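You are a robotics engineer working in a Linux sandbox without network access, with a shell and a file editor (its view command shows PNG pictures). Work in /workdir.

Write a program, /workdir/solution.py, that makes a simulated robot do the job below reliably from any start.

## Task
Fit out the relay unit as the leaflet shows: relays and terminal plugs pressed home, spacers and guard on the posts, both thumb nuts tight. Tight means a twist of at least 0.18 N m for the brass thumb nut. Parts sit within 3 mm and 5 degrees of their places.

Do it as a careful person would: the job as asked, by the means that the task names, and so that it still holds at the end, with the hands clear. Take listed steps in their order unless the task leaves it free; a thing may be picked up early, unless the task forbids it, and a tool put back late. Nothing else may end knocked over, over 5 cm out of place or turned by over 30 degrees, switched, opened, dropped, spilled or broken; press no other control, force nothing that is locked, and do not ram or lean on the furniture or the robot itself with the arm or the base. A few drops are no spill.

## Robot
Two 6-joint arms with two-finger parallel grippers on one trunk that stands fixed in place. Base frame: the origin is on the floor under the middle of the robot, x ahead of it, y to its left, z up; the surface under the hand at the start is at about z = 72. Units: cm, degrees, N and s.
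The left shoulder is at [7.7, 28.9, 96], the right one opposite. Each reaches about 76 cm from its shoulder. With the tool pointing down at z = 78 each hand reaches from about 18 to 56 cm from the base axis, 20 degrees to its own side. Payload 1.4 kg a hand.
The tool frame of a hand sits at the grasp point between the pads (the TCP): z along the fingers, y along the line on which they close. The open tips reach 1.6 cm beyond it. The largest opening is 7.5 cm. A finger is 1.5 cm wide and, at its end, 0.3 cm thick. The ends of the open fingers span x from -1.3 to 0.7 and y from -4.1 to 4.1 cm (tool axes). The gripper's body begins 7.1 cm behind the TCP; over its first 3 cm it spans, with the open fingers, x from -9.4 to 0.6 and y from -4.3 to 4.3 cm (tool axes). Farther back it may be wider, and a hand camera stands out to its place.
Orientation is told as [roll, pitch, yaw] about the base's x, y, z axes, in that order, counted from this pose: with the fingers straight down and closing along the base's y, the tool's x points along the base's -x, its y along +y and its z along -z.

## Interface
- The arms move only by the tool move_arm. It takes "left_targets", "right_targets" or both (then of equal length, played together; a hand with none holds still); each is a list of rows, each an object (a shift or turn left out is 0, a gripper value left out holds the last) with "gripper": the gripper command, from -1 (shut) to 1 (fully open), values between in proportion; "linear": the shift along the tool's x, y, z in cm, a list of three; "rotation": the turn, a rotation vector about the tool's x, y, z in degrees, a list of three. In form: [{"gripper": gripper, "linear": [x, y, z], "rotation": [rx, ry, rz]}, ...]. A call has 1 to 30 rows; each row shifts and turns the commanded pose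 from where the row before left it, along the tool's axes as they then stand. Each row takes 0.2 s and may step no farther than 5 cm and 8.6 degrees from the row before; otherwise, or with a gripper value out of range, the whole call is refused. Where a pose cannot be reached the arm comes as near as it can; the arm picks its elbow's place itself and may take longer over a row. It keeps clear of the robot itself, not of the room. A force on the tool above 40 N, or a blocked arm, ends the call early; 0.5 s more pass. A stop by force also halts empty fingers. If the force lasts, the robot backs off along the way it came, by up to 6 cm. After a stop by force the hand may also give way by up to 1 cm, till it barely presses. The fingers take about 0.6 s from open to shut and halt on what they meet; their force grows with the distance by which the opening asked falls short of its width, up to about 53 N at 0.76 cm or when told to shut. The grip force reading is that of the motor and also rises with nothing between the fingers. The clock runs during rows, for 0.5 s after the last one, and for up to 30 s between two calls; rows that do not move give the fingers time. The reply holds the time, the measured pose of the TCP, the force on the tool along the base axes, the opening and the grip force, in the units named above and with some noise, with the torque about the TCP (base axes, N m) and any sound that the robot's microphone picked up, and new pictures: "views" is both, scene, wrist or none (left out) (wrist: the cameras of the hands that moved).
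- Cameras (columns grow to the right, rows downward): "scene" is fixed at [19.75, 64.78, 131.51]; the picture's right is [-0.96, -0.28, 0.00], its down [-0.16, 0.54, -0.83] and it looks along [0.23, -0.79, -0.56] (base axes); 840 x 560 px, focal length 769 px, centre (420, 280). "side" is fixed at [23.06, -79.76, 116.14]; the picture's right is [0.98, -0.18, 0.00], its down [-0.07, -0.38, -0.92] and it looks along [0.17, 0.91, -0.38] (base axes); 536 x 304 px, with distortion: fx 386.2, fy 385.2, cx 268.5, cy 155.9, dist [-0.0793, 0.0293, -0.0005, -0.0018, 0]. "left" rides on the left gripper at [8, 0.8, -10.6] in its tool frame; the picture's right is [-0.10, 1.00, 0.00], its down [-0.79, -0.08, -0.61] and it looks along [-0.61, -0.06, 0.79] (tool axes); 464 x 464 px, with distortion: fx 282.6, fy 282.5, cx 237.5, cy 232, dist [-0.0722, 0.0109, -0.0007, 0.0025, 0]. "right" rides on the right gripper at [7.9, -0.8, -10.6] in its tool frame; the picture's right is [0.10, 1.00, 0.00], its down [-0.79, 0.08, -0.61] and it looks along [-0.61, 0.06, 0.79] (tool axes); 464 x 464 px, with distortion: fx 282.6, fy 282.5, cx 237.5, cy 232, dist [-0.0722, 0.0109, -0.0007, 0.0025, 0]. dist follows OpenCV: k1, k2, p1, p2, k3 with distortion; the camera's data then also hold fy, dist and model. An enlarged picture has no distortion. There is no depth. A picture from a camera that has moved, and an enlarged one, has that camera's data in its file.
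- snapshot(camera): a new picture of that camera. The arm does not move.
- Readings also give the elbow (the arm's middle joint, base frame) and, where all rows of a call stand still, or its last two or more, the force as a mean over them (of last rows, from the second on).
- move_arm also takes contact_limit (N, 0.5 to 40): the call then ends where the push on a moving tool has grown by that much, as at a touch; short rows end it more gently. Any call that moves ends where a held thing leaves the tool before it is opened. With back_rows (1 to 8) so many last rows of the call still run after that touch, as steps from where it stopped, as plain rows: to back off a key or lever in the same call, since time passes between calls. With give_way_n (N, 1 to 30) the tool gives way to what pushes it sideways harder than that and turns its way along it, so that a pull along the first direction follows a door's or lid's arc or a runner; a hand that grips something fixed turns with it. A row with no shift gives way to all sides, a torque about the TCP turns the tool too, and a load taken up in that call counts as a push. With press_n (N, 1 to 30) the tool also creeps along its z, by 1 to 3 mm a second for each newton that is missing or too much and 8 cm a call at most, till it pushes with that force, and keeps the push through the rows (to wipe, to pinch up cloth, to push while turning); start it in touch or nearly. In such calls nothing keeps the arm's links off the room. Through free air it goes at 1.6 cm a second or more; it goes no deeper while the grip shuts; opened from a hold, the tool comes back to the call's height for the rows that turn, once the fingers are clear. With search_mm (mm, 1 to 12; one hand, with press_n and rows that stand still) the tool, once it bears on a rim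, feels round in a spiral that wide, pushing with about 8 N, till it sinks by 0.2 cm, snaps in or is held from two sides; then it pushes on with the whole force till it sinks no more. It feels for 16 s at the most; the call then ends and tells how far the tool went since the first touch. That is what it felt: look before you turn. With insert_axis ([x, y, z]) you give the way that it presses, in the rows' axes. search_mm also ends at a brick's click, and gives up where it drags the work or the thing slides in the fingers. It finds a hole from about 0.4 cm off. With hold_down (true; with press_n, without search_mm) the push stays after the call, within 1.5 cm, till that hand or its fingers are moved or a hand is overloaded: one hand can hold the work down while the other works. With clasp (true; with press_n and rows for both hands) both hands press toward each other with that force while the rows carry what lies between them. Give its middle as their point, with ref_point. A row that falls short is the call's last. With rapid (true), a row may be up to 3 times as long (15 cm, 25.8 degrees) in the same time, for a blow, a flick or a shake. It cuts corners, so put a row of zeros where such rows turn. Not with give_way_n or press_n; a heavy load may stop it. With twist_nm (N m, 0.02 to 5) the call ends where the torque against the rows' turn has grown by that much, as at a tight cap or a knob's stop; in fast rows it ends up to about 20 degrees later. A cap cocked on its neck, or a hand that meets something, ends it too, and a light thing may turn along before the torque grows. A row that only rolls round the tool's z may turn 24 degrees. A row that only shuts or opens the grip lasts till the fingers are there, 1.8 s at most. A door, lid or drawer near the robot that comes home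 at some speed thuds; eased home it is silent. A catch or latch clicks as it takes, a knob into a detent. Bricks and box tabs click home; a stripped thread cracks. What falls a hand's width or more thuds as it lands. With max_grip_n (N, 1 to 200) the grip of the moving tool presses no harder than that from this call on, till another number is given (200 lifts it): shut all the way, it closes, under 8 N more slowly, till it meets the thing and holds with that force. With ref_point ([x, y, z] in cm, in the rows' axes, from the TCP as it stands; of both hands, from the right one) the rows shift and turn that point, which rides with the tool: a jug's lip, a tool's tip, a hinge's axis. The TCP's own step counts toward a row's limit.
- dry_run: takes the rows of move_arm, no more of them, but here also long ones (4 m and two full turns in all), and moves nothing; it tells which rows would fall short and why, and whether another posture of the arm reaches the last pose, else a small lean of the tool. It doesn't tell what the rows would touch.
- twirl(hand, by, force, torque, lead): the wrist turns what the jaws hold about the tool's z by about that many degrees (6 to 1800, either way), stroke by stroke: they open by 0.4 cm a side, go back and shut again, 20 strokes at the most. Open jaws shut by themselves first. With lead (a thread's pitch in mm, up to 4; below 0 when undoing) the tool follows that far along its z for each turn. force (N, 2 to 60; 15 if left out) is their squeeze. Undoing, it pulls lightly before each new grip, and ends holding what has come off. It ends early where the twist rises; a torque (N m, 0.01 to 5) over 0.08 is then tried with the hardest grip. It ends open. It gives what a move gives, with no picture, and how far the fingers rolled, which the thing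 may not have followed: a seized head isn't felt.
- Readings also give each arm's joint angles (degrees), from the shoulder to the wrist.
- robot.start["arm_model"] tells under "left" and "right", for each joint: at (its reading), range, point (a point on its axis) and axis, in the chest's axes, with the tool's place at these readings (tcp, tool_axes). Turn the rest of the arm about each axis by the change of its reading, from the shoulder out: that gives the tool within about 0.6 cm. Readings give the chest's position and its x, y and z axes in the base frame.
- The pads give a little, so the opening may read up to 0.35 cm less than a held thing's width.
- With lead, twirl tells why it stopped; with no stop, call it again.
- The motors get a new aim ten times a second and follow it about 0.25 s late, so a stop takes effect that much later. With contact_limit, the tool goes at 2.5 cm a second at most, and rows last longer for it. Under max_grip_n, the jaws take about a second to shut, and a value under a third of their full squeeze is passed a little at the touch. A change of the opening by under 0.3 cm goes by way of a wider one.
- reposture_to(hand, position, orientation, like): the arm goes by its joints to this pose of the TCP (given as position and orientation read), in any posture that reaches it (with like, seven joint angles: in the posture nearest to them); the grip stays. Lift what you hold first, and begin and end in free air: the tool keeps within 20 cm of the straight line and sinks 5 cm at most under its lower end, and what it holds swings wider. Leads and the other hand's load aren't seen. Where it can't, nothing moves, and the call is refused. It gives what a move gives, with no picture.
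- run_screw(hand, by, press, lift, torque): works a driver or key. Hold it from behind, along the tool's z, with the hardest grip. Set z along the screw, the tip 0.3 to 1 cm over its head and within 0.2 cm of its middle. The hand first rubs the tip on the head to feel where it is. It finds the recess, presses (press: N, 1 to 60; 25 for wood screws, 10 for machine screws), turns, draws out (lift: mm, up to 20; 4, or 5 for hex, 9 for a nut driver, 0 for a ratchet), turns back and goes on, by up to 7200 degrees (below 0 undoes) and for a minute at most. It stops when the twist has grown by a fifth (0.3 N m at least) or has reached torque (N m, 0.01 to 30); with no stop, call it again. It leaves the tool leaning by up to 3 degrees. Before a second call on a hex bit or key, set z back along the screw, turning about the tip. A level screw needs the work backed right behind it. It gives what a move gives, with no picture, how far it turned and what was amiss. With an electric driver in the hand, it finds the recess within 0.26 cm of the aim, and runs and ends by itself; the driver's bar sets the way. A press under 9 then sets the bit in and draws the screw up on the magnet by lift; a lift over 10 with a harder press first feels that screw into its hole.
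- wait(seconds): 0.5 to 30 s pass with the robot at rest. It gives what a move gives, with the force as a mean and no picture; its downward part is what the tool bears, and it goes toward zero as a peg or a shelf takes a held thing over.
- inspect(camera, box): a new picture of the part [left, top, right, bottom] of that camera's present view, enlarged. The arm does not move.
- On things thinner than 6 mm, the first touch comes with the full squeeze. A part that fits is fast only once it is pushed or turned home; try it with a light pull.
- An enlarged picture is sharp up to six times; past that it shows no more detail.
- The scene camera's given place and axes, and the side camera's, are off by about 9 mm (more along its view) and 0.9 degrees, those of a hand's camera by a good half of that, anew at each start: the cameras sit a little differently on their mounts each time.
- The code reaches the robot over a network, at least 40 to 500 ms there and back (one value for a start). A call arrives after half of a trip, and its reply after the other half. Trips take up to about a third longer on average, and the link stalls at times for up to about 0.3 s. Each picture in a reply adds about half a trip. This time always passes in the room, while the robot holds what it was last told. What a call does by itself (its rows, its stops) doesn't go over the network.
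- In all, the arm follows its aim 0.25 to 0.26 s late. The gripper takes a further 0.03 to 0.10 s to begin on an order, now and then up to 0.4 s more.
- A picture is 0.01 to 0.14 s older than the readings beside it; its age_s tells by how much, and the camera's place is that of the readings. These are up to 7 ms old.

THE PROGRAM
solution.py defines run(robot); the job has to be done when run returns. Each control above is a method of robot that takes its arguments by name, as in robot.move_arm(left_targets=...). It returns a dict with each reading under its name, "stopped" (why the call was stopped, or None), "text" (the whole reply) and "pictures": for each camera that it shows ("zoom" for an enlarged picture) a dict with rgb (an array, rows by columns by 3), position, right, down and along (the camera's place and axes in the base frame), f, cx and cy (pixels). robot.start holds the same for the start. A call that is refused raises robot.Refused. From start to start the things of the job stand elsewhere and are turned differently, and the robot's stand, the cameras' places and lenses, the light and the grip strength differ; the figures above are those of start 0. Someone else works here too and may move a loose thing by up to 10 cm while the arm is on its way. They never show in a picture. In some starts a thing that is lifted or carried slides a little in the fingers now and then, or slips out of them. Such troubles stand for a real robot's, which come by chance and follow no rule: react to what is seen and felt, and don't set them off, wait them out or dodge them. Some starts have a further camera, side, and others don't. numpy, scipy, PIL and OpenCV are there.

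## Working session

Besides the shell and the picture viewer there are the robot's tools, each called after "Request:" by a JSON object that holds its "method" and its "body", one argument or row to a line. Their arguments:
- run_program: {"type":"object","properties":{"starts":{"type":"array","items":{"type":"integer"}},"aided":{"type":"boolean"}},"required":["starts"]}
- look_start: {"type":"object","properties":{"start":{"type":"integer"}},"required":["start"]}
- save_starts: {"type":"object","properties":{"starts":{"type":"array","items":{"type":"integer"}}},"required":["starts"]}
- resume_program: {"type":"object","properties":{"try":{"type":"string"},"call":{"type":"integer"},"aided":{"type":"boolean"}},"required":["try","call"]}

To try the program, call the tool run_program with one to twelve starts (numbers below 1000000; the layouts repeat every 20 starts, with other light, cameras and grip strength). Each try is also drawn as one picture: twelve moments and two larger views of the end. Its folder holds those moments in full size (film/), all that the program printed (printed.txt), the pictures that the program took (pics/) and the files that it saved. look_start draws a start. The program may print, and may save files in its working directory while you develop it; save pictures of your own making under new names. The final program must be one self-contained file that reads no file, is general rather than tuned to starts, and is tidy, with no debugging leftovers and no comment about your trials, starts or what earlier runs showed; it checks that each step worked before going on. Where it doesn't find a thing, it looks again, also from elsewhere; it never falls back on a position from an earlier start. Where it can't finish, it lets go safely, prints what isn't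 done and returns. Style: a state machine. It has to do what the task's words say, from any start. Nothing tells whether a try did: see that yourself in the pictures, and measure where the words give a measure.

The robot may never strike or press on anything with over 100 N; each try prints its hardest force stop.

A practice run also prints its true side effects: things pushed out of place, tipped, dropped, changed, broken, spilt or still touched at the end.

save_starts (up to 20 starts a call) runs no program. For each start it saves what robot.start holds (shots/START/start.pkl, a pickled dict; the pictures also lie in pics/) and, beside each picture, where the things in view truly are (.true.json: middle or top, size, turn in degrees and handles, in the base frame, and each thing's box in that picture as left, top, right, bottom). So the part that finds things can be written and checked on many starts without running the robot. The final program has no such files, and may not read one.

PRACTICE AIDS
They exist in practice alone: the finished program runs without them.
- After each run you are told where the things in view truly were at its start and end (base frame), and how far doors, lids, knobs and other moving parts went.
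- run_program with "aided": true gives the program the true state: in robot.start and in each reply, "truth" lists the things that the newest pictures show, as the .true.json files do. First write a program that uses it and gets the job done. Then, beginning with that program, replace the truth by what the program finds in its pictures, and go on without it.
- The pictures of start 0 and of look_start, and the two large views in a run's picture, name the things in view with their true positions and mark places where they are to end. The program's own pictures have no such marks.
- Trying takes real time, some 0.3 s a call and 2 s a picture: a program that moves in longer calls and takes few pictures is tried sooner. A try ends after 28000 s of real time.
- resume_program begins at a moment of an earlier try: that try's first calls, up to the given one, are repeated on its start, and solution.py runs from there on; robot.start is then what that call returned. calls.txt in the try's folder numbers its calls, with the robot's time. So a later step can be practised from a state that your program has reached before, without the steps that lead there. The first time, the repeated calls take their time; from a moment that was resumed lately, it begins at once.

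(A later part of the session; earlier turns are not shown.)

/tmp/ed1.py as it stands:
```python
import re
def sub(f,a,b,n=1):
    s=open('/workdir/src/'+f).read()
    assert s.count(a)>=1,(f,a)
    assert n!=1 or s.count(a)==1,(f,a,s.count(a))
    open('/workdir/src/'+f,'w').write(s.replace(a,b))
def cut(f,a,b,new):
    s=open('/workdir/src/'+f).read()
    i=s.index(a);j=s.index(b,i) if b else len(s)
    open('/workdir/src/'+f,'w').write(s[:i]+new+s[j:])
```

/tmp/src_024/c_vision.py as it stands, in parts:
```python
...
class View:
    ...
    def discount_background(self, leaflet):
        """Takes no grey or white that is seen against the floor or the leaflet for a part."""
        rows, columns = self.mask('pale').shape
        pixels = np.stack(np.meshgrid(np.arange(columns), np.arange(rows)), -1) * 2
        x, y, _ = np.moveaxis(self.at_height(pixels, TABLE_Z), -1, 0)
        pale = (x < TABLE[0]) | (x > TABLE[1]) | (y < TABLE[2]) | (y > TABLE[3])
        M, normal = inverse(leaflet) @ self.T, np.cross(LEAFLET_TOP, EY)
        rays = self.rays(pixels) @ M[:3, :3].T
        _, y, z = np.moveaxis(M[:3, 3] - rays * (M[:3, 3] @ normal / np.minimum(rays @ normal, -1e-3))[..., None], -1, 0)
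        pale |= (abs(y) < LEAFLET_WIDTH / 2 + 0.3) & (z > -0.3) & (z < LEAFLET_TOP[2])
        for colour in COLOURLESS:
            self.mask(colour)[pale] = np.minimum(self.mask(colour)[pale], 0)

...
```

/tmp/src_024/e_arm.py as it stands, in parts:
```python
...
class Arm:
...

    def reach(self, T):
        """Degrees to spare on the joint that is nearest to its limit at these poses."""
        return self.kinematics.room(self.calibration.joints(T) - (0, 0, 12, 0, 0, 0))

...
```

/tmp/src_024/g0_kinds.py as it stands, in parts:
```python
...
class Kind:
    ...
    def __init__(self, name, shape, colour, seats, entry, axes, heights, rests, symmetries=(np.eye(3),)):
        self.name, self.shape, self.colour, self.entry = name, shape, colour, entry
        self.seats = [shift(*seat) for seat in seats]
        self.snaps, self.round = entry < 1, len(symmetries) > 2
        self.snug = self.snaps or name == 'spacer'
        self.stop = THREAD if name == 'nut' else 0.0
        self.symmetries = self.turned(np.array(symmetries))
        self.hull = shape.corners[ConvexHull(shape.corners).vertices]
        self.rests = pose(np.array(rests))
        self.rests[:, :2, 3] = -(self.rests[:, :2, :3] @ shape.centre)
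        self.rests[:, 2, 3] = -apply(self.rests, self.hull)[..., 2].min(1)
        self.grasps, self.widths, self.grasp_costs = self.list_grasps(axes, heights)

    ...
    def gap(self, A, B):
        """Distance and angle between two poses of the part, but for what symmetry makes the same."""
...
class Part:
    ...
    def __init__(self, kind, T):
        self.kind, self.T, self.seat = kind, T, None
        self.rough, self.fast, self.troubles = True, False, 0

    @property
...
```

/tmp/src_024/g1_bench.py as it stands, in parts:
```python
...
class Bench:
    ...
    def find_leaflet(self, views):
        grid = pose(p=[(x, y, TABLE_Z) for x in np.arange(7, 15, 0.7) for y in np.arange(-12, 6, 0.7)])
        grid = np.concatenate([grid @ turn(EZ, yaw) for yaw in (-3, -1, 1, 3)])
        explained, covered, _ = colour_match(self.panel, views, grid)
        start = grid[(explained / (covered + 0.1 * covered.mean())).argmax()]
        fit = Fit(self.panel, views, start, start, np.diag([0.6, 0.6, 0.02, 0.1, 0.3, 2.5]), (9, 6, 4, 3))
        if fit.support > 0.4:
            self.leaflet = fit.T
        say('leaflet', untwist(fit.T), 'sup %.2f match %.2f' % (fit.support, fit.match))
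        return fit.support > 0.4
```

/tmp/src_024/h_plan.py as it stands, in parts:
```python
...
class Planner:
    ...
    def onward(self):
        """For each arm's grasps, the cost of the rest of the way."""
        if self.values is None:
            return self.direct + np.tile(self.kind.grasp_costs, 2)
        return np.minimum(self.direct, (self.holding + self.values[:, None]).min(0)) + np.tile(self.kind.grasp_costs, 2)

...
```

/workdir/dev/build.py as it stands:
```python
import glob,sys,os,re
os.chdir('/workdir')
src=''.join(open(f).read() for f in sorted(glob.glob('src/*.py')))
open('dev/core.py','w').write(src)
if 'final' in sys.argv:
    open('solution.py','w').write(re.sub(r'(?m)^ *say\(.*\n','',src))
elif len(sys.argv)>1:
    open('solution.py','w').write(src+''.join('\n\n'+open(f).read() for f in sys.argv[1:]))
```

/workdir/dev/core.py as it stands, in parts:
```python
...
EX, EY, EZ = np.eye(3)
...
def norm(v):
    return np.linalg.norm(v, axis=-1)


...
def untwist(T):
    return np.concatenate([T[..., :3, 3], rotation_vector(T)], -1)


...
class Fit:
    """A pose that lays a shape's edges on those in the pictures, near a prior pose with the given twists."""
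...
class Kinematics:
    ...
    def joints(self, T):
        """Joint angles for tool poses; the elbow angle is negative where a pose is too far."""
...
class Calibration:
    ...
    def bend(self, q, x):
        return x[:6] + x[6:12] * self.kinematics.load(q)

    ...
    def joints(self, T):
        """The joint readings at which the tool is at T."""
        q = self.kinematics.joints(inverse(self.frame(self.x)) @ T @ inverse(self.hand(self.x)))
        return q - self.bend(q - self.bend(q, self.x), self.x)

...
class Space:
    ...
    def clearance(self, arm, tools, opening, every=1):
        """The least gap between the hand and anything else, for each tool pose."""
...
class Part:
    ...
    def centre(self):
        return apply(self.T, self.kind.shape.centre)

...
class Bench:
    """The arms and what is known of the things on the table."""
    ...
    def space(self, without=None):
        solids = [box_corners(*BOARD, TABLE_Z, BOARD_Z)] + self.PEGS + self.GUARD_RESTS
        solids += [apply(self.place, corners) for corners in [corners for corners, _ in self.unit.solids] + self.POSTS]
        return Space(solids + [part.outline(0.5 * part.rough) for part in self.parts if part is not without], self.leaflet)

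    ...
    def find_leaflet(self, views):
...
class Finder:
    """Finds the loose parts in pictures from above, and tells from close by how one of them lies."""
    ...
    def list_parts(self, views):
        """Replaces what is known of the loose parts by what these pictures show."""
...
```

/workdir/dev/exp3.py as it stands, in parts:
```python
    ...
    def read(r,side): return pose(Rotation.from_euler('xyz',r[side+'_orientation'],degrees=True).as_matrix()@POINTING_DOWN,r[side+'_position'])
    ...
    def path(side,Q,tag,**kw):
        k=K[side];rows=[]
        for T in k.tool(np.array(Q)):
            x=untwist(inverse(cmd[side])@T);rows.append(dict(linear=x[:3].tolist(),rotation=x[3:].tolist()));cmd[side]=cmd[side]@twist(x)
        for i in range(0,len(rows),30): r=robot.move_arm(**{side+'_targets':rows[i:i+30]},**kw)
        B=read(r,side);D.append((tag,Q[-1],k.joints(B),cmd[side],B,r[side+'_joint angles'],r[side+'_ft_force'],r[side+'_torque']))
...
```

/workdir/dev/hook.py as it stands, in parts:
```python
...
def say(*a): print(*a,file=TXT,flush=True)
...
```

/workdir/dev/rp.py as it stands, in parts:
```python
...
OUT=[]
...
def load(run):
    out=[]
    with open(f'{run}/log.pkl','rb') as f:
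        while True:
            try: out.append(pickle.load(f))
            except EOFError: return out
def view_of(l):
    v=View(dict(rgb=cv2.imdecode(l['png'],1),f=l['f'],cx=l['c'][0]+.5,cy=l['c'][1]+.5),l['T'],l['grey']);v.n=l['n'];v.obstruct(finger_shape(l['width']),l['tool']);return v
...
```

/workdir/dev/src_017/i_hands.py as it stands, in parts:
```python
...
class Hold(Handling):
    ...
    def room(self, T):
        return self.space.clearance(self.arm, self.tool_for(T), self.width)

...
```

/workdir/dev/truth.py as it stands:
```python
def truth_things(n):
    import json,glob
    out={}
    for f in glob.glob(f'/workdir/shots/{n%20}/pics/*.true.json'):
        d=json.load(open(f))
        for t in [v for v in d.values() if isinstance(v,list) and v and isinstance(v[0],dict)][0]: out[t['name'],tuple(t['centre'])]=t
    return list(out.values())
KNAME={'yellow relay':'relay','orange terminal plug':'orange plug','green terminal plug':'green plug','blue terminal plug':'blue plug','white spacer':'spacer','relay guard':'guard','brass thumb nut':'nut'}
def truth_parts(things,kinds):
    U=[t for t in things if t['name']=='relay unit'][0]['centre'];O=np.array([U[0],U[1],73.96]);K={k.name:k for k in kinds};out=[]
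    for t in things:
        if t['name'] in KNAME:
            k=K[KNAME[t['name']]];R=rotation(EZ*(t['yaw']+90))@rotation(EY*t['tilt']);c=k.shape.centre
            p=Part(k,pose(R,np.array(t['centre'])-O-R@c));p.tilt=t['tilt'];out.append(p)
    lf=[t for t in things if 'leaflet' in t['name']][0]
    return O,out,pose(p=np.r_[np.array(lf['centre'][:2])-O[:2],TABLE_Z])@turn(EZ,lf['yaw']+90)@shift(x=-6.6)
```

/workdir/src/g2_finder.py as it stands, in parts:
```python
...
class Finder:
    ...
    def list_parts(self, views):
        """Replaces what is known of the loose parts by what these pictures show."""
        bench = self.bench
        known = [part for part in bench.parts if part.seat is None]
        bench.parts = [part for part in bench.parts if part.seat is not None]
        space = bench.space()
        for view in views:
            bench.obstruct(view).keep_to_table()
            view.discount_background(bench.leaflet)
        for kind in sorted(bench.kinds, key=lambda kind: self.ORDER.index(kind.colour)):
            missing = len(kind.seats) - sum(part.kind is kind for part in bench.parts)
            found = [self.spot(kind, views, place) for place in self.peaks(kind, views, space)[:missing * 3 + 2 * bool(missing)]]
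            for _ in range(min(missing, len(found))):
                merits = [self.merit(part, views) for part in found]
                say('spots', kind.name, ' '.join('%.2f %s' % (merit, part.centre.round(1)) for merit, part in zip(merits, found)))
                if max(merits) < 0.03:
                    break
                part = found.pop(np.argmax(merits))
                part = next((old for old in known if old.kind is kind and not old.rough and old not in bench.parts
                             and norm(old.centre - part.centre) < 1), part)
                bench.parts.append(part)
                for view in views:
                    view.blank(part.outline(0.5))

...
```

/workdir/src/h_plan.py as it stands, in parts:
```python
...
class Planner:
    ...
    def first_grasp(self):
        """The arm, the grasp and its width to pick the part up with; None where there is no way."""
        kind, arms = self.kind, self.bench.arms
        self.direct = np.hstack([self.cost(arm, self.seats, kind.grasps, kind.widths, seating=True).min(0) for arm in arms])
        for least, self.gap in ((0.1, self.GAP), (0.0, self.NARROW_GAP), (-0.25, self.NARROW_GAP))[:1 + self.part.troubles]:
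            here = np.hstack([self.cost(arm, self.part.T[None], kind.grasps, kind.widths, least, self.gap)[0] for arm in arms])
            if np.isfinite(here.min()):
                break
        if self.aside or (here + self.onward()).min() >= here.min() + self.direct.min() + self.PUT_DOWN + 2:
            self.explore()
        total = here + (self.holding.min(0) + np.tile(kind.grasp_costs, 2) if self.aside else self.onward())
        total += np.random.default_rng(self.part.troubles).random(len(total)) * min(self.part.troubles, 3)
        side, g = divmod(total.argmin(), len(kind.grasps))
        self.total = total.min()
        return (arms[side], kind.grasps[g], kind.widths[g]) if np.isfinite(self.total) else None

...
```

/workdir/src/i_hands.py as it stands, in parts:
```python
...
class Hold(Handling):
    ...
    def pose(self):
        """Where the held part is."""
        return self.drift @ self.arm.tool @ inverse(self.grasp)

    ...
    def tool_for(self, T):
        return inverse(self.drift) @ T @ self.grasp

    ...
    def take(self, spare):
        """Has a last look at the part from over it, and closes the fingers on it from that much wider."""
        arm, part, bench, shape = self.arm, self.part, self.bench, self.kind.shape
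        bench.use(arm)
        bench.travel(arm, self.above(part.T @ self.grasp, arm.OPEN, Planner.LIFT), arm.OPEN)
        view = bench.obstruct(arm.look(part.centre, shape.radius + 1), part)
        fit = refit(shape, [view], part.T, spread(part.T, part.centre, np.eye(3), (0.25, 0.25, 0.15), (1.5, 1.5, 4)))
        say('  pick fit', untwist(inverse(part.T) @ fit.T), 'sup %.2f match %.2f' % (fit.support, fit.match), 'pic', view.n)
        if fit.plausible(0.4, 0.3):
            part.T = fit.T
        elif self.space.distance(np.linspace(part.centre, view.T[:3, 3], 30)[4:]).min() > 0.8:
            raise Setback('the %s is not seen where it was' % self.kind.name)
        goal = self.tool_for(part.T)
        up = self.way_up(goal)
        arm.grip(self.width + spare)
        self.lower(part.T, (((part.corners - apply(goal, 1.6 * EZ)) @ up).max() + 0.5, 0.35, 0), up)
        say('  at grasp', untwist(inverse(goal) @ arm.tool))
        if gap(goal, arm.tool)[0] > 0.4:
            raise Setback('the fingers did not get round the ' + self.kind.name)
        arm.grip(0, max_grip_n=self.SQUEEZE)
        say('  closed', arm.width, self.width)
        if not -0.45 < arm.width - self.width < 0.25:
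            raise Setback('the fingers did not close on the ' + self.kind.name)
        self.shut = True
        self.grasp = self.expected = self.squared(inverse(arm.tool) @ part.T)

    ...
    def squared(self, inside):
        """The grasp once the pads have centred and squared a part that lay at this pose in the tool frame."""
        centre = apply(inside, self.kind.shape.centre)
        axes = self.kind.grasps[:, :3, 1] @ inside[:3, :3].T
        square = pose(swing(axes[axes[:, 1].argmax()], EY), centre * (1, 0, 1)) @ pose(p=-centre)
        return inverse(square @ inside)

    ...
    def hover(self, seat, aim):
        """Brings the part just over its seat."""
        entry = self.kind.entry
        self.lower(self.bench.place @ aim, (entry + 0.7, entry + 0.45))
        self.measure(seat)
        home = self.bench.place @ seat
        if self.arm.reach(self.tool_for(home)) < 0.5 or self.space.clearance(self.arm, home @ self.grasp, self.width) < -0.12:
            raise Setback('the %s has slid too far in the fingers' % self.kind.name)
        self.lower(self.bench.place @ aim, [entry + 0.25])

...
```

```bash
cd /workdir; python3 - <<'P'
exec(open('/tmp/ed1.py').read())
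sub('g0_kinds.py',"""        self.hull = shape.corners""","""        self.axes = np.concatenate(np.array(axes) @ self.symmetries[:, :3, :3])
        self.hull = shape.corners""")
sub('i_hands.py',"axes = self.kind.grasps[:, :3, 1] @ inside[:3, :3].T","axes = self.kind.axes @ inside[:3, :3].T")
sub('e_arm.py','''    def reach(self, T):
        """Degrees to spare on the joint that is nearest to its limit at these poses."""
        return self.kinematics.room(self.calibration.joints(T) - (0, 0, 12, 0, 0, 0))''','''    def reach(self, T, bend=12):
        """Degrees to spare on the joint that is nearest to its limit at these poses; the elbow is to keep some bend."""
        return self.kinematics.room(self.calibration.joints(T) - (0, 0, bend, 0, 0, 0))''')
sub('i_hands.py',"""        if self.arm.reach(self.tool_for(home)) < 0.5 or self.space.clearance(self.arm, home @ self.grasp, self.width) < -0.12:
""","""        room = self.arm.reach(self.tool_for(home @ pose(p=[0 * EZ, entry * EZ])), 7).min()
        if room < 0.5 or self.space.clearance(self.arm, home @ self.grasp, self.width) < -0.12:
""")
sub('i_hands.py',"""        if gap(goal, arm.tool)[0] > 0.4:
""","""        if gap(goal, arm.tool)[0] > 0.4:
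            part.blocked.append(goal)
""")
sub('g0_kinds.py',"""        self.rough, self.fast, self.troubles = True, False, 0
""","""        self.rough, self.fast, self.troubles, self.blocked = True, False, 0, []
""")
sub('h_plan.py',"""        if self.aside or (here + self.onward())""","""        for tool in self.part.blocked:
            distance, angle = gap(tool, self.part.T @ kind.grasps)
            here += np.tile(8 * (distance < 2.5) * np.maximum(1 - angle / 45, 0), 2)
        if self.aside or (here + self.onward())""")
sub('g2_finder.py',"""            for _ in range(min(missing, len(found))):
""","""            for count in range(min(missing + 2, len(found))):
""")
sub('g2_finder.py',"if max(merits) < 0.03:","if max(merits) < (0.03 if count < missing else 0.38):")
P
grep -n "^spots" runs/024_start162/out.txt | cut -c1-250 | head -20; sed -n 1,135p src/b_models.py
```

```text
19:spots guard 0.91 [-10.60 -10.60 -0.60]
20:spots relay 0.61 [-1.70 12.80 0.90] 0.62 [-9.80 5.90 0.90] 0.41 [-16.40 14.10 1.10] -0.40 [-15.50 5.40 0.10]
21:spots relay 0.61 [-1.70 12.80 0.90] 0.41 [-16.40 14.10 1.10] -0.40 [-15.50 5.40 0.10]
22:spots relay 0.41 [-16.40 14.10 1.10] -0.40 [-15.50 5.40 0.10]
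23:spots orange plug 0.65 [2.50 12.90 -0.10]
24:spots green plug 0.31 [-10.60 17.20 -0.10]
25:spots blue plug 0.37 [-18.30 -13.80 -1.20] 0.33 [-18.30 -13.80 -1.30]
26:spots nut 0.44 [-16.10 4.50 -0.40] 0.29 [15.70 -25.10 -1.50]
27:spots nut 0.29 [15.70 -25.10 -1.50]
28:spots spacer 0.41 [-5.70 16.90 1.30] 0.50 [-8.70 10.30 1.30] 0.49 [-11.80 -13.80 2.60] 0.42 [-12.20 -15.00 1.30] 0.42 [-12.10 -15.90 1.40] 0.33 [-5.70 17.00 1.40] 0.36 [-11.80 -17.60 0.80] 0.27 [-11.70 -18.30 0.80]
29:spots spacer 0.39 [-5.70 16.90 1.30] 0.49 [-11.80 -13.80 2.60] 0.42 [-12.20 -15.00 1.30] 0.42 [-12.10 -15.90 1.40] 0.31 [-5.70 17.00 1.40] 0.36 [-11.80 -17.60 0.80] 0.27 [-11.70 -18.30 0.80]
227:spots guard 0.89 [-10.80 -10.60 -0.50] -0.09 [-18.20 25.20 -0.80]
228:spots green plug 0.21 [-13.90 11.30 -0.30]
229:spots blue plug 0.55 [-18.50 -13.90 -0.90] 0.56 [-18.40 -13.80 -0.80]
230:spots nut 0.60 [-16.10 4.60 -0.40] 0.38 [15.70 -25.10 -1.30]
231:spots nut 0.38 [15.70 -25.10 -1.30]
232:spots spacer 0.79 [-8.10 16.00 -0.50] 0.46 [-8.70 10.40 1.50] 0.04 [-9.40 24.80 0.50] 0.06 [-15.70 24.60 -1.20]
233:spots spacer 0.49 [-8.70 10.40 1.50] 0.04 [-9.40 24.80 0.50] 0.06 [-15.70 24.60 -1.20]


# -------------------------------------------------------------------- shapes

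def rectangle(x0, x1, y0, y1, z):
    return np.array([(x0, y0, z), (x1, y0, z), (x1, y1, z), (x0, y1, z)], float)


def circle(x, y, z, radius, corners=16):
    a = np.arange(corners) * 2 * np.pi / corners
    return np.c_[x + radius * np.cos(a), y + radius * np.sin(a), np.full(corners, z)]


def rounded(half_x, half_y, radius, z):
    a = (np.arange(4)[:, None] * 90 + np.linspace(0, 90, 4)).ravel() * RAD
    corners = np.repeat([(1, 1), (-1, 1), (-1, -1), (1, -1)], 4, axis=0) * (half_x - radius, half_y - radius)
    return np.c_[corners + radius * np.c_[np.cos(a), np.sin(a)], np.full(16, z)]


def face_planes(points):
    planes = ConvexHull(points).equations
    return planes[np.unique(planes.round(4), axis=0, return_index=True)[1]]


def scatter(polygon, count):
    """Evenly spread points on a convex polygon."""
    a, b = polygon[1:-1] - polygon[0], polygon[2:] - polygon[0]
    share = np.r_[0, np.cumsum(norm(np.cross(a, b)) + 1e-12)]
    place = np.interp((np.arange(count) + 0.5) / max(count, 1) * share[-1], share, np.arange(len(share)))
    k, far, side = place.astype(int), np.sqrt(place % 1)[:, None], (np.arange(count)[:, None] * 0.618034 + 0.5) % 1
    return polygon[0] + far * (a[k] * side + b[k] * (1 - side))


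def area_vector(polygon):
    return np.cross(polygon, np.roll(polygon, -1, 0)).sum(0) / 2


class Shape:
    """A rigid thing as a camera sees it: edges, coloured spots on its surface, and convex solids."""

    def __init__(self, grain=0.2):
        self.grain = grain
        self.solids, self.lines, self.spots, self.variants = [], [], [], [self]

    def include(self, other, T, density=1.0):
        """Adds another shape at the pose T, with its points that much thinned out."""
        R = T[:3, :3]
        self.lines += [(apply(T, a), apply(T, b), R @ left, R @ right, blended, length * density)
                       for a, b, left, right, blended, length in other.lines]
        self.spots += [(apply(T, p), R @ normal, colour, area / density ** 2)
                       for p, normal, colour, area in other.spots[::round(density ** -2)]]
        self.solids += [(apply(T, corners), planes @ inverse(T)) for corners, planes in other.solids]
        return self

    def line(self, a, b, left, right, blended=False):
        self.lines.append((a, b, left, right, blended, norm(b - a) / (0.6 * self.grain)))

    def face(self, polygon, normal, colour, weight=1.0, fineness=1.0):
        area = norm(area_vector(polygon))
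        if colour and area > 0.01:
            count = max(1, round(area * fineness / self.grain ** 2))
            self.spots += [(p, normal, colour, weight * area / count) for p in scatter(polygon, count)]

    def loft(self, rings, colour, top=None, smooth=False, blended=(), unseen=()):
        """A convex solid through rings of corners. Smooth sides and blended rings show only as an outline."""
        rings = np.array(rings, float)
        count, centre = rings.shape[1], rings.mean((0, 1))

        def outward(polygon, tint):
            normal = unit(area_vector(polygon))
            normal *= np.sign(normal @ (polygon.mean(0) - centre))
            self.face(polygon, normal, tint)
            return normal

        sides = [[outward(np.array([a[i - 1], a[i], b[i], b[i - 1]]), colour) for i in range(count)]
                 for a, b in zip(rings, rings[1:])]
        normals = [[outward(rings[0], top or colour)] * count] + sides + [[outward(rings[-1], top or colour)] * count]
        for k, ring in enumerate(rings):
            for i in range(count):
                if k not in unseen:
                    self.line(ring[i - 1], ring[i], normals[k][i], normals[k + 1][i], k in blended)
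                if k < len(sides):
                    self.line(ring[i], rings[k + 1][i], sides[k][i], sides[k][(i + 1) % count], smooth)
        self.solids.append((rings.reshape(-1, 3), face_planes(rings.reshape(-1, 3))))

    def block(self, x0, x1, y0, y1, z0, z1, colour, **options):
        self.loft([rectangle(x0, x1, y0, y1, z) for z in (z0, z1)], colour, **options)

    def rod(self, x, y, z0, z1, radius, colour, corners=24, **options):
        self.loft([circle(x, y, z, radius, corners) for z in (z0, z1)], colour, smooth=True, **options)

    def mark(self, polygon, normal, colour, weight=2.0):
        """A flat patch of another colour."""
        polygon = np.array(polygon, float)
        inward = np.cross(area_vector(polygon), np.roll(polygon, -1, 0) - polygon)
        if self.spots:
            offsets = np.array([spot[0] for spot in self.spots])[:, None] - polygon
            covered = ((offsets * inward).sum(-1) > 0).all(1) & (abs(offsets[:, 0] @ normal) < 0.1)
            self.spots = [spot for spot, gone in zip(self.spots, covered) if not gone]
        self.face(polygon, normal, colour, weight, 2)
        for i in range(len(polygon)):
            self.line(polygon[i - 1], polygon[i], normal, normal)

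    def finish(self):
        a, b, left, right, blended, length = map(np.array, zip(*self.lines))
        counts = np.maximum(1, np.round(length)).astype(int)
        k = np.repeat(np.arange(len(a)), counts)
        along = np.concatenate([(np.arange(c) + 0.5) / c for c in counts])[:, None]
        self.edge, self.tangent = a[k] + (b - a)[k] * along, unit(b - a)[k]
        self.edge_normals, self.blended = np.stack([left[k], right[k]]), blended[k]
        self.edge_weight = np.minimum(1, length / counts)[k]
        self.corners = np.concatenate([corners for corners, _ in self.solids] or [self.edge])
        self.bounds = np.array([self.corners.min(0), self.corners.max(0)])
        self.centre, self.radius = self.bounds.mean(0), norm(np.ptp(self.bounds, axis=0)) / 2
        if self.spots:
            spot, normal, colour, area = map(np.array, zip(*self.spots))
            bare = np.flatnonzero(~self.hides(spot + 0.03 * normal, spot + 0.04 * normal))
            bare = np.random.default_rng(0).permutation(bare)
            self.spot, self.spot_normal, self.spot_area = spot[bare], normal[bare], area[bare]
            self.colours, self.spot_colour = np.unique(colour[bare], return_inverse=True)
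        return self

    def hides(self, points, eye):
        """Which points have a solid between them and the eye."""
        hidden = np.zeros(len(points), bool)
        for _, planes in self.solids:
            a = points @ planes[:, :3].T + planes[:, 3] + 0.012
            b = eye @ planes[:, :3].T + planes[:, 3] + 0.012
            t = a / np.where(a == b, 1e-12, a - b)
            enter = np.where(a > 0, np.where(b <= 0, t, 2), 0).max(1)
            hidden |= enter < np.where((a <= 0) & (b > 0), t, 1).min(1)
        return hidden


# ----------------------------------------------------------- the job's things
```

```bash
cd /workdir; python3 dev/build.py; cd dev; cat > t27.py <<'P'
"offline: first listing from the calibration pictures"
from rp import *
import numpy as np,cv2
exec(open('truth.py').read())
class R:
    start=pickle.load(open('/workdir/shots/1/start.pkl','rb'))
def views_of(run):
    V=[];n=[l for l in open(run+'/out.txt')]
    last=max(int(l.split()[1]) for l in n[:[i for i,l in enumerate(n) if l.startswith('leaflet')][0]] if l.startswith('pic '))
    with open(f'{run}/log.pkl','rb') as f:
        while True:
            l=pickle.load(f)
            if l['kind']=='pic':
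                if l['n']>last: break
                V.append(view_of(l))
            if l['kind']=='unit': V[-1].T=l['camera']
    return V
runs=[r for g in sys.argv[1].split(',') for r in sorted(glob.glob('../runs/'+g)) if os.path.exists(r+'/out.txt') and 'leaflet [' in open(r+'/out.txt').read()]
for run in runs:
    n=int(re.search(r'start(\d+)',run).group(1));b=Bench(R());V=views_of(run)
    O,parts,L=truth_parts(truth_things(n),b.kinds);OUT.clear();t=time.process_time()
    b.find_leaflet(V);s='%s L%s %s cpu %.1f'%(run[8:],(untwist(b.leaflet)-untwist(L))[[0,1,5]],OUT[-1][-19:],time.process_time()-t)
    if len(sys.argv)>2:
        Finder(b).list_parts(V);left=list(b.parts);bad=[]
        for p in parts:
            c=[q for q in left if q.kind is p.kind]
            q=min(c,key=lambda q:norm(q.centre-p.centre),default=None)
            d=norm(q.centre-p.centre) if q else 99
            if d<5: left.remove(q)
            if d>0.9: bad.append('%s %s'%(p.kind.name,'MISSED' if d>5 else q.centre-p.centre))
        s+=' | off: '+', '.join(bad)+' | extra: '+', '.join('%s %s'%(q.kind.name,q.centre.round(0)) for q in left)+' cpu %.1f'%(time.process_time()-t)
    print(s,flush=True)
P
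(python3 t27.py '021*,024_start16*' all > /tmp/a.txt &  python3 t27.py '024_start17*,025*' all > /tmp/b.txt; wait); cat /tmp/a.txt /tmp/b.txt | cut -c1-260
```

```text
021_start123 L[-0.10 -0.86 -0.22] sup 0.66 match 0.48 cpu 1.1 | off:  | extra: spacer [13.00 14.00 1.00] cpu 4.8
021_start124 L[-0.06 -0.09 0.30] sup 0.71 match 0.58 cpu 1.0 | off:  | extra:  cpu 5.1
021_start126 L[0.04 -0.19 -0.19] sup 0.60 match 0.37 cpu 1.0 | off:  | extra:  cpu 5.2
021_start128 L[-0.06 -0.13 0.33] sup 0.71 match 0.50 cpu 1.0 | off:  | extra:  cpu 5.8
021_start131 L[-0.09 0.02 0.04] sup 0.69 match 0.61 cpu 1.0 | off:  | extra:  cpu 5.0
021_start134 L[-0.03 0.45 -0.00] sup 0.67 match 0.58 cpu 0.9 | off:  | extra:  cpu 5.2
021_start135 L[-0.01 -0.20 -0.23] sup 0.72 match 0.42 cpu 1.0 | off:  | extra:  cpu 4.9
021_start138 L[-0.08 0.02 -0.43] sup 0.67 match 0.47 cpu 1.0 | off:  | extra:  cpu 5.0
021_start140 L[-0.06 -0.01 -0.00] sup 0.80 match 0.58 cpu 0.9 | off:  | extra:  cpu 5.4
021_start149 L[-0.06 0.37 0.18] sup 0.61 match 0.40 cpu 0.9 | off:  | extra:  cpu 5.1
021_start150 L[-0.04 0.15 0.46] sup 0.63 match 0.53 cpu 1.2 | off:  | extra:  cpu 4.9
021_start152 L[-0.05 -0.10 0.18] sup 0.66 match 0.47 cpu 1.0 | off:  | extra:  cpu 4.9
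024_start161 L[-0.10 0.00 -0.11] sup 0.66 match 0.53 cpu 1.1 | off:  | extra:  cpu 5.3
024_start162 L[-0.05 -0.05 0.42] sup 0.74 match 0.60 cpu 0.9 | off: guard [0.25 0.21 -0.90] | extra: spacer [-12.00 -14.00 3.00] cpu 4.6
024_start165 L[-0.10 -0.07 -0.02] sup 0.62 match 0.48 cpu 0.9 | off:  | extra:  cpu 5.5
024_start167 L[-0.08 -0.04 0.08] sup 0.73 match 0.53 cpu 1.0 | off:  | extra:  cpu 5.4
024_start168 L[-0.07 -0.11 0.44] sup 0.75 match 0.62 cpu 0.9 | off:  | extra:  cpu 6.0
024_start171 L[-0.08 -0.05 0.01] sup 0.72 match 0.56 cpu 1.1 | off:  | extra:  cpu 5.3
024_start173 L[0.03 0.05 0.35] sup 0.66 match 0.49 cpu 1.0 | off:  | extra:  cpu 4.9
024_start174 L[0.04 0.41 0.10] sup 0.67 match 0.55 cpu 1.0 | off:  | extra:  cpu 5.2
024_start175 L[-0.04 -0.20 -0.27] sup 0.67 match 0.42 cpu 0.9 | off:  | extra:  cpu 4.7
024_start176 L[-0.05 -0.11 -0.02] sup 0.70 match 0.45 cpu 1.0 | off:  | extra:  cpu 5.0
024_start177 L[0.00 0.07 -0.32] sup 0.70 match 0.35 cpu 0.9 | off:  | extra:  cpu 4.4
024_start179 L[-0.09 -0.07 -0.38] sup 0.69 match 0.56 cpu 1.0 | off:  | extra:  cpu 4.8
025_start180 L[-0.08 0.04 -0.04] sup 0.70 match 0.56 cpu 0.9 | off:  | extra:  cpu 5.2
025_start183 L[-0.07 -0.16 -0.23] sup 0.66 match 0.47 cpu 1.0 | off:  | extra:  cpu 5.1
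025_start184 L[-0.04 -0.08 0.34] sup 0.69 match 0.60 cpu 1.0 | off:  | extra:  cpu 5.8
025_start185 L[-0.05 -0.03 0.01] sup 0.68 match 0.48 cpu 1.0 | off: relay [0.66 -0.62 -0.85] | extra:  cpu 5.4
025_start186 L[0.06 -0.58 -0.11] sup 0.69 match 0.39 cpu 1.0 | off: spacer [0.56 0.36 -0.66] | extra:  cpu 5.4
025_start187 L[-0.12 -0.01 -0.02] sup 0.65 match 0.55 cpu 1.0 | off:  | extra:  cpu 5.8
025_start189 L[-0.02 3.40 0.06] sup 0.48 match 0.38 cpu 0.9 | off:  | extra: spacer [15.00 -24.00 -1.00], spacer [12.00 -22.00 1.00] cpu 5.1
025_start190 L[-0.06 0.17 0.42] sup 0.71 match 0.58 cpu 1.1 | off:  | extra:  cpu 5.2
025_start191 L[-0.09 -0.01 0.05] sup 0.69 match 0.60 cpu 0.8 | off:  | extra:  cpu 5.0
025_start192 L[-0.05 -0.13 0.27] sup 0.64 match 0.56 cpu 0.9 | off:  | extra:  cpu 5.0
025_start195 L[-0.01 -0.16 -0.19] sup 0.69 match 0.42 cpu 0.9 | off:  | extra:  cpu 4.5
025_start198 L[-0.09 -0.00 -0.47] sup 0.64 match 0.45 cpu 0.9 | off:  | extra:  cpu 4.5
```

```bash
cd /workdir; python3 - <<'P'
exec(open('/tmp/ed1.py').read())
cut('g1_bench.py',"        fit = Fit(self.panel, views, start, start","        if fit.support > 0.4:\n            self.leaflet","""        twists = np.diag([0.6, 0.6, 0.02, 0.1, 0.3, 2.5])
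        start = Fit(self.panel, views, start, start, twists, (9, 6, 4, 3)).T
        fits = [Fit(self.panel, views, T, T, twists, (6, 4, 3)) for T in start @ pose(p=np.outer(np.arange(-5, 5.1, 1.0), EY))]
        say(' '.join('%.1f:%.2f/%.2f' % (fit.T[1, 3], fit.support, fit.match) for fit in fits))
        fit = max(fits, key=lambda fit: fit.support + 0.5 * fit.match)
""")
P
python3 dev/build.py; cd dev; sed -i 's/    print(s,flush=True)/    print(s,OUT[0] if os.environ.get("V") else "",flush=True)/' t27.py; (V=1 python3 t27.py '019*,021*,024_start16*' > /tmp/a.txt & V=1 python3 t27.py '024_start17*,025*' > /tmp/b.txt; wait); cat /tmp/a.txt /tmp/b.txt | cut -c1-62; grep "189\|123\|126\|186\|134" /tmp/a.txt /tmp/b.txt | cut -c1-300
```

```text
019_start121 L[-0.07 -0.02 -0.01] sup 0.72 match 0.55 cpu 1.3 
019_start122 L[-0.07 0.02 0.43] sup 0.66 match 0.51 cpu 1.2 -4
019_start123 L[-0.08 -0.09 -0.20] sup 0.71 match 0.52 cpu 1.2 
019_start124 L[-0.06 -0.07 0.22] sup 0.72 match 0.58 cpu 1.2 -
019_start126 L[0.04 -0.47 -0.10] sup 0.60 match 0.35 cpu 1.3 -
019_start128 L[-0.11 -0.06 0.25] sup 0.78 match 0.53 cpu 1.2 -
019_start131 L[-0.07 -0.01 0.05] sup 0.73 match 0.60 cpu 1.2 -
019_start134 L[0.00 0.32 0.02] sup 0.68 match 0.61 cpu 1.3 -9.
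019_start135 L[-0.01 -0.18 -0.21] sup 0.77 match 0.43 cpu 1.2 
019_start138 L[-0.08 0.01 -0.41] sup 0.74 match 0.47 cpu 1.3 -
021_start123 L[-0.10 -0.89 -0.23] sup 0.66 match 0.48 cpu 1.3 
021_start124 L[-0.06 -0.09 0.30] sup 0.71 match 0.58 cpu 1.2 -
021_start126 L[0.04 -0.13 -0.10] sup 0.61 match 0.36 cpu 1.2 -
021_start128 L[-0.06 -0.13 0.33] sup 0.71 match 0.50 cpu 1.2 -
021_start131 L[-0.09 0.02 0.05] sup 0.69 match 0.61 cpu 1.2 -7
021_start134 L[-0.03 0.49 -0.02] sup 0.68 match 0.57 cpu 1.3 -
021_start135 L[-0.01 -0.24 -0.22] sup 0.72 match 0.41 cpu 1.3 
021_start138 L[-0.08 0.02 -0.42] sup 0.67 match 0.47 cpu 1.2 -
021_start140 L[-0.06 -0.02 -0.01] sup 0.80 match 0.58 cpu 1.2 
021_start149 L[-0.06 0.33 0.19] sup 0.61 match 0.40 cpu 1.2 -6
021_start150 L[-0.04 0.13 0.47] sup 0.63 match 0.53 cpu 1.2 -9
021_start152 L[-0.05 -0.10 0.18] sup 0.66 match 0.47 cpu 1.2 -
024_start161 L[-0.10 -0.01 -0.11] sup 0.66 match 0.53 cpu 1.2 
024_start162 L[-0.05 -0.03 0.42] sup 0.74 match 0.60 cpu 1.2 -
024_start165 L[-0.10 -0.08 -0.02] sup 0.62 match 0.48 cpu 1.2 
024_start167 L[-0.08 -0.05 0.09] sup 0.73 match 0.53 cpu 1.3 -
024_start168 L[-0.07 -0.10 0.44] sup 0.75 match 0.62 cpu 1.2 -
024_start171 L[-0.08 -0.05 0.02] sup 0.72 match 0.56 cpu 1.3 -
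024_start173 L[0.03 0.05 0.36] sup 0.66 match 0.49 cpu 1.3 -9.
024_start174 L[0.04 0.44 0.10] sup 0.67 match 0.54 cpu 1.3 -9.
024_start175 L[-0.03 -0.28 -0.26] sup 0.67 match 0.41 cpu 1.2 
024_start176 L[-0.05 -0.05 -0.04] sup 0.70 match 0.45 cpu 1.3 
024_start177 L[0.00 0.07 -0.32] sup 0.69 match 0.35 cpu 1.2 -3
024_start179 L[-0.10 -0.06 -0.37] sup 0.69 match 0.56 cpu 1.3 
025_start180 L[-0.08 0.03 -0.03] sup 0.69 match 0.56 cpu 1.3 -
025_start183 L[-0.07 -0.17 -0.24] sup 0.66 match 0.47 cpu 1.3 
025_start184 L[-0.04 -0.08 0.34] sup 0.69 match 0.60 cpu 1.2 -
025_start185 L[-0.05 -0.04 0.01] sup 0.68 match 0.48 cpu 1.3 -
025_start186 L[0.06 -0.57 -0.10] sup 0.69 match 0.39 cpu 1.2 -
025_start187 L[-0.12 -0.01 -0.01] sup 0.65 match 0.55 cpu 1.2 
025_start189 L[-0.07 0.38 0.08] sup 0.59 match 0.38 cpu 1.2 -3
025_start190 L[-0.06 0.16 0.43] sup 0.71 match 0.58 cpu 1.2 -9
025_start191 L[-0.09 -0.02 0.05] sup 0.68 match 0.60 cpu 1.2 -
025_start192 L[-0.05 -0.13 0.27] sup 0.64 match 0.56 cpu 1.2 -
025_start195 L[-0.01 -0.21 -0.18] sup 0.69 match 0.42 cpu 1.2 
025_start198 L[-0.09 0.00 -0.46] sup 0.63 match 0.45 cpu 1.2 -
/tmp/a.txt:019_start123 L[-0.08 -0.09 -0.20] sup 0.71 match 0.52 cpu 1.2 -12.2:0.58/0.38 -10.9:0.59/0.35 -10.0:0.62/0.35 -9.0:0.62/0.41 -8.1:0.67/0.47 -7.1:0.71/0.52 -6.2:0.69/0.39 -5.3:0.62/0.18 -4.0:0.59/0.16 -3.2:0.59/0.23 -2.1:0.56/0.22
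/tmp/a.txt:019_start126 L[0.04 -0.47 -0.10] sup 0.60 match 0.35 cpu 1.3 -10.6:0.53/0.31 -9.6:0.54/0.27 -8.5:0.56/0.30 -7.5:0.55/0.31 -6.3:0.58/0.34 -5.6:0.60/0.35 -4.6:0.62/0.29 -3.8:0.53/0.18 -2.6:0.49/0.13 -1.5:0.48/0.17 -0.6:0.48/0.23
/tmp/a.txt:019_start134 L[0.00 0.32 0.02] sup 0.68 match 0.61 cpu 1.3 -9.3:0.63/0.29 -8.3:0.62/0.32 -7.3:0.63/0.37 -6.1:0.63/0.41 -5.2:0.69/0.50 -4.2:0.68/0.61 -3.5:0.65/0.46 -2.4:0.59/0.26 -1.3:0.56/0.31 -0.2:0.54/0.37 0.8:0.55/0.38
/tmp/a.txt:021_start123 L[-0.10 -0.89 -0.23] sup 0.66 match 0.48 cpu 1.3 -12.9:0.55/0.38 -11.9:0.55/0.37 -10.8:0.58/0.35 -9.9:0.59/0.35 -8.7:0.60/0.41 -7.9:0.66/0.48 -6.7:0.63/0.48 -6.0:0.61/0.33 -4.8:0.56/0.14 -3.8:0.55/0.17 -2.9:0.53/0.21
/tmp/a.txt:021_start126 L[0.04 -0.13 -0.10] sup 0.61 match 0.36 cpu 1.2 -10.4:0.53/0.28 -9.2:0.54/0.26 -8.3:0.55/0.28 -7.4:0.55/0.30 -6.2:0.60/0.34 -5.2:0.61/0.36 -4.5:0.61/0.27 -3.5:0.53/0.14 -2.4:0.50/0.13 -1.3:0.48/0.20 -0.2:0.50/0.27
/tmp/a.txt:021_start134 L[-0.03 0.49 -0.02] sup 0.68 match 0.57 cpu 1.3 -9.1:0.55/0.31 -8.1:0.55/0.36 -7.1:0.55/0.39 -5.9:0.59/0.41 -4.9:0.68/0.54 -4.1:0.68/0.57 -3.6:0.62/0.48 -2.3:0.56/0.26 -0.9:0.55/0.32 -0.1:0.54/0.34 0.9:0.52/0.36
/tmp/b.txt:025_start186 L[0.06 -0.57 -0.10] sup 0.69 match 0.39 cpu 1.2 -10.6:0.66/0.35 -9.8:0.67/0.30 -8.7:0.67/0.31 -7.6:0.66/0.33 -6.5:0.68/0.36 -5.7:0.69/0.39 -4.7:0.71/0.33 -3.9:0.63/0.22 -2.6:0.57/0.15 -1.7:0.56/0.20 -0.8:0.56/0.26
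/tmp/b.txt:025_start189 L[-0.07 0.38 0.08] sup 0.59 match 0.38 cpu 1.2 -3.5:0.53/0.19 -2.6:0.57/0.30 -1.7:0.59/0.38 -0.9:0.53/0.32 0.2:0.51/0.31 1.4:0.48/0.38 2.3:0.48/0.32 3.3:0.47/0.27 4.2:0.46/0.29 5.4:0.46/0.30 6.3:0.46/0.30
```

```bash
cd /workdir; python3 - <<'P'
exec(open('/tmp/ed1.py').read())
sub('c_vision.py',"LEAFLET_WIDTH / 2 + 0.3)","LEAFLET_WIDTH / 2 + 0.9)")
import re
s=open('/workdir/src/g1_bench.py').read()
s=re.sub(r"        say\(' '\.join\('%\.1f:.*\n","",s);open('/workdir/src/g1_bench.py','w').write(s)
P
python3 dev/build.py final; cat > dev/lint.py <<'P'
import ast,re,collections
src=open('/workdir/solution.py').read();tree=ast.parse(src)
loads=collections.Counter()
for n in ast.walk(tree):
    if isinstance(n,ast.Name) and isinstance(n.ctx,ast.Load): loads[n.id]+=1
    if isinstance(n,ast.Attribute) and isinstance(n.ctx,ast.Load): loads[n.attr]+=1
print('unused defs',[n.name for n in ast.walk(tree) if isinstance(n,(ast.FunctionDef,ast.ClassDef)) and not loads[n.name] and not n.name.startswith('__')])
print('unused attrs',{n.attr for n in ast.walk(tree) if isinstance(n,ast.Attribute) and isinstance(n.ctx,ast.Store) and not loads[n.attr]})
print('unused globals',{n.id for n in ast.walk(tree) if isinstance(n,ast.Name) and isinstance(n.ctx,ast.Store) and not loads[n.id]})
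for f in ast.walk(tree):
    if isinstance(f,ast.FunctionDef):
        st={n.id for n in ast.walk(f) if isinstance(n,ast.Name) and isinstance(n.ctx,ast.Store)}|{a.arg for a in f.args.args}
        ld={n.id for n in ast.walk(f) if isinstance(n,ast.Name) and isinstance(n.ctx,ast.Load)}
        if st-ld-{'_','self'}: print('unused local',f.name,st-ld-{'_','self'})
# default parameters never given
calls=collections.defaultdict(list)
for n in ast.walk(tree):
    if isinstance(n,ast.Call): calls[n.func.id if isinstance(n.func,ast.Name) else getattr(n.func,'attr',None)].append(n)
for c in ast.walk(tree):
    for f in getattr(c,'body',[]) if isinstance(c,(ast.Module,ast.ClassDef)) else []:
        if isinstance(f,ast.FunctionDef) and f.args.defaults:
            name=c.name if f.name=='__init__' else f.name;args=[a.arg for a in f.args.args if a.arg!='self']
            for i,a in enumerate(args):
                if i>=len(args)-len(f.args.defaults) and not any(len(k.args)>i or any(isinstance(x,ast.Starred) for x in k.args) or any(w.arg in(a,None) for w in k.keywords) for k in calls[name]): print('default never given',name,a)
print('lines',len(src.splitlines()),'long',[(i+1,len(l)) for i,l in enumerate(src.splitlines()) if len(l)>130])
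print('words',re.findall(r'.*(?:say|debug|trial|start \d|run \d|TODO|truth).*',src))
print('colours',[c for c in re.findall(r"^    '(\w+)': lambda",src,re.M) if src.count("'%s'"%c)<2])
P
python3 dev/lint.py; sed -n 135,267p src/b_models.py
```

```text
unused defs ['between', 'prepare', 'choose', 'pick', 'make_room', 'route', 'recover']
unused attrs set()
unused globals {'_'}
default never given anneal step
default never given edge_search count
lines 2302 long [(657, 137), (753, 132), (1146, 131), (1436, 133), (2217, 161), (2296, 134)]
words []
colours []
# ----------------------------------------------------------- the job's things
# The work frame has its origin in the middle of the circuit board's top, x away from the robot and z up.
# A part's frame has its origin in the middle of the face it is seated on, and the work frame's axes once fitted.

TABLE_Z, BOARD_Z = -1.96, -1.06
TABLE = (-21.2, 27.5, -31.7, 24.2)
BOARD = (-17.17, 6.63, -24.86, 19.86)
SOCKET_X, SOCKET_YS, SOCKET_Z = 1.8, (-3.7, 0.0, 3.7), 1.0
RELAY_PINS = ((-0.8, 0.65), (-0.8, -0.65), (0.8, 0.35), (0.8, -0.35))
HEADER_X, HEADER_PITCH, HEADER_Z = -2.89, 0.875, 0.77
HEADERS = {'orange': (5.0, 2), 'green': (0.5, 3), 'blue': (-4.6, 4)}
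POST_X, POST_YS, POST_Z, SHOULDER_Z = 1.8, (-6.8, 6.8), 6.6, 5.35
SPACER_HEIGHT, GUARD_THICKNESS, NUT_HEIGHT, THREAD = 4.9, 0.35, 1.3, 0.62
LEAFLET_WIDTH, LEAFLET_TOP = 42.0, np.array([13.6, 0.0, 29.0])


def header_offsets(ways):
    return (np.arange(ways) - (ways - 1) / 2) * HEADER_PITCH


def unit_shape(board=False):
    """The bare relay unit, alone or where it first stands on its wooden board."""
    s = Shape(1.2)
    if board:
        s.block(*BOARD, TABLE_Z, BOARD_Z, None, unseen=(0,))
        s.face(rectangle(*BOARD, BOARD_Z), EZ, 'wood', 0.15, 0.25)
    s.grain = 0.45
    s.block(-5.28, 5.28, -8.48, 8.48, BOARD_Z, -0.58, None)
    s.block(-4.8, 4.8, -8.0, 8.0, -0.16, 0.0, None, unseen=(0,))
    s.face(rectangle(-4.8, 4.8, -8.0, 8.0, 0.0), EZ, 'circuit', 1.0, 0.5)
    for y in SOCKET_YS:
        s.block(SOCKET_X - 1.4, SOCKET_X + 1.4, y - 1.1, y + 1.1, 0.0, SOCKET_Z, 'dark')
    for colour, (y, ways) in HEADERS.items():
        half = ways * HEADER_PITCH / 2 + 0.38
        s.mark(rectangle(HEADER_X - 0.97, HEADER_X + 0.97, y - half, y + half, 0.0), EZ, colour)
        for offset in header_offsets(ways):
            s.rod(HEADER_X, y + offset, 0.1, HEADER_Z, 0.13, None, 12, unseen=(0, 1))
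    for y in POST_YS:
        s.rod(POST_X, y, 0.0, POST_Z - 0.25, 0.3, None, unseen=(0, 1))
        for x in (-4.09, 4.09):
            s.mark(circle(x, 7.29 * np.sign(y), 0.06, 0.355), EZ, None)
    return s.finish()


def relay_shape():
    s, height, radius = Shape(), 3.375, 0.14
    s.block(-1.33, 1.33, -1.03, 1.03, 0.0, 0.417, 'dark')
    rings = [rounded(1.35 - radius * (1 - c), 1.05 - radius * (1 - c), radius * max(c, 0.05), height - radius * (1 - up))
             for c, up in ((1, 0), (0.866, 0.5), (0.5, 0.866), (0, 1))]
    s.loft([rounded(1.35, 1.05, radius, 0.417)] + rings, 'yellow', smooth=True, blended=(1, 2, 3, 4), unseen=(0,))
    s.spots = [spot for spot in s.spots if spot[0][2] < height - radius]
    s.mark(rectangle(-0.5, 1.27, -0.852, 0.852, height), EZ, 'pale', 1.3)
    s.block(-1.137, -0.697, -0.394, 0.394, height, height + 0.085, None)
    s.face(rectangle(-1.137, -0.697, -0.394, 0.394, height + 0.085), EZ, 'red', 4.0, 2)
    for x, y in RELAY_PINS:
        s.loft([circle(x, y, z, r, 12) for z, r in ((0, 0.14), (-0.6, 0.14), (-0.72, 0.04))], None,
               smooth=True, blended=(1, 2), unseen=(0,))
    return s.finish()


def plug_shape(colour):
    s, ways = Shape(0.17), HEADERS[colour][1]
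    half = ways * HEADER_PITCH / 2 + 0.15
    s.block(-0.75, 0.75, -half, half, 0.0, 2.0, colour)
    for y in header_offsets(ways):
        s.mark(circle(0, y, 2.035, 0.266), EZ, 'grey', 3.0)
        s.mark([(-0.75, y + side, z) for side, z in ((-0.25, 1.08), (0.25, 1.08), (0.25, 1.65), (-0.25, 1.65))],
               -EX, 'black', 3.0)
    return s.finish()


def spacer_shape():
    s = Shape(0.17)
    s.rod(0, 0, 0, SPACER_HEIGHT, 0.712, 'pale')
    for z, normal in ((0, -EZ), (SPACER_HEIGHT, EZ)):
        s.mark(circle(0, 0, z, 0.347), normal, None)
    return s.finish()


def nut_shape():
    """The nut counts as round; its variants have the corners of its rim turned every way."""
    s = Shape(0.17)
    s.rod(0, 0, 0, 0.4, 0.7, 'tarnish', unseen=(1,))
    s.rod(0, 0, 0.4, NUT_HEIGHT, 1.3, 'tarnish', 12, top='brass')
    for z, normal in ((0, -EZ), (NUT_HEIGHT, EZ)):
        s.mark(circle(0, 0, z, 0.335), normal, None)
    s.variants += [Shape().include(s, turn(EZ, yaw)).finish() for yaw in range(5, 30, 5)]
    return s.finish()


def guard_shape():
    s = Shape(0.4)
    s.block(-1.88, 1.88, -7.985, 7.985, 0.0, GUARD_THICKNESS, None, top='metal')
    for x in (-1.88, 1.73):
        s.block(x, x + 0.15, -5.8, 5.8, -0.74, 0.0, None, unseen=(1,))
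    for y in POST_YS:
        s.mark(circle(0, y, GUARD_THICKNESS, 0.375, 24), EZ, None)
    return s.finish()


def leaflet_shape():
    """The leaflet's panel and the table round its foot, from the middle of its lower edge."""
    s, half = Shape(0.7), LEAFLET_WIDTH / 2
    up = unit(LEAFLET_TOP)
    normal = np.cross(up, EY)
    s.face(np.array([-half * EY, half * EY, half * EY + up, up - half * EY]), normal, 'pale', 0.5)
    s.face(rectangle(-1, 0, -half, half, 0), EZ, 'table', 0.5)
    s.line(-half * EY, half * EY, normal, normal)
    for side in (-1, 1):
        end, inside = side * half * EY, side * (half - 1.5) * EY
        s.face(np.array([end, inside, inside + 4 * up, end + 4 * up]), normal, 'pale', 3.0, 4)
        s.face(rectangle(0, 4, side * half, side * (half + 1.5), 0), EZ, 'table', 3.0, 4)
        s.line(end, end + 20 * up, normal, normal)
    corners = np.array([edge + side * half * EY for edge in (0 * up, LEAFLET_TOP, 15 * EX) for side in (-1, 1)])
    s.solids.append((corners, face_planes(corners)))
    return s.finish()


def finger_shape(opening):
    """Both fingers in the tool frame, with the edges that the hand's camera sees against the background."""
    outline = np.array([(0.58, 2.154, -4.5), (0.561, 0.762, -1.1), (0.58, 0.274, 1.6), (0.58, 0, 1.6),
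                        (-0.555, 0.009, 1.6), (-2.0, 0.022, 0), (-3.87, 0.153, -2)])
    tip = np.r_[outline[1:6], [(0.58, 0, -1.1), (-0.555, 0.274, 1.6), (-2.0, 0.5, 0), (-3.0, 0, -1.1), (-3.0, 0.76, -1.1)]]
    root = np.r_[tip[tip[:, 2] == -1.1], rectangle(-6.5, 0.58, 0, 2.154, -4.5), rectangle(-9.4, 0.58, 0, 2.4, -5.8)]
    s = Shape(0.25)
    for side in (-1, 1):
        line, *solids = ((points + EY * opening / 2) * (1, side, 1) for points in (outline, tip, root))
        for a, b in zip(line, line[1:]):
            s.line(a, b, EX, EX)
        s.solids += [(corners, face_planes(corners)) for corners in solids]
    body = np.r_[rectangle(-9.4, 0.7, -6.2, 6.2, -5.8), rectangle(-9.4, 0.7, -6.2, 6.2, -10)]
    s.solids.append((body, face_planes(body)))
    return s.finish()
```

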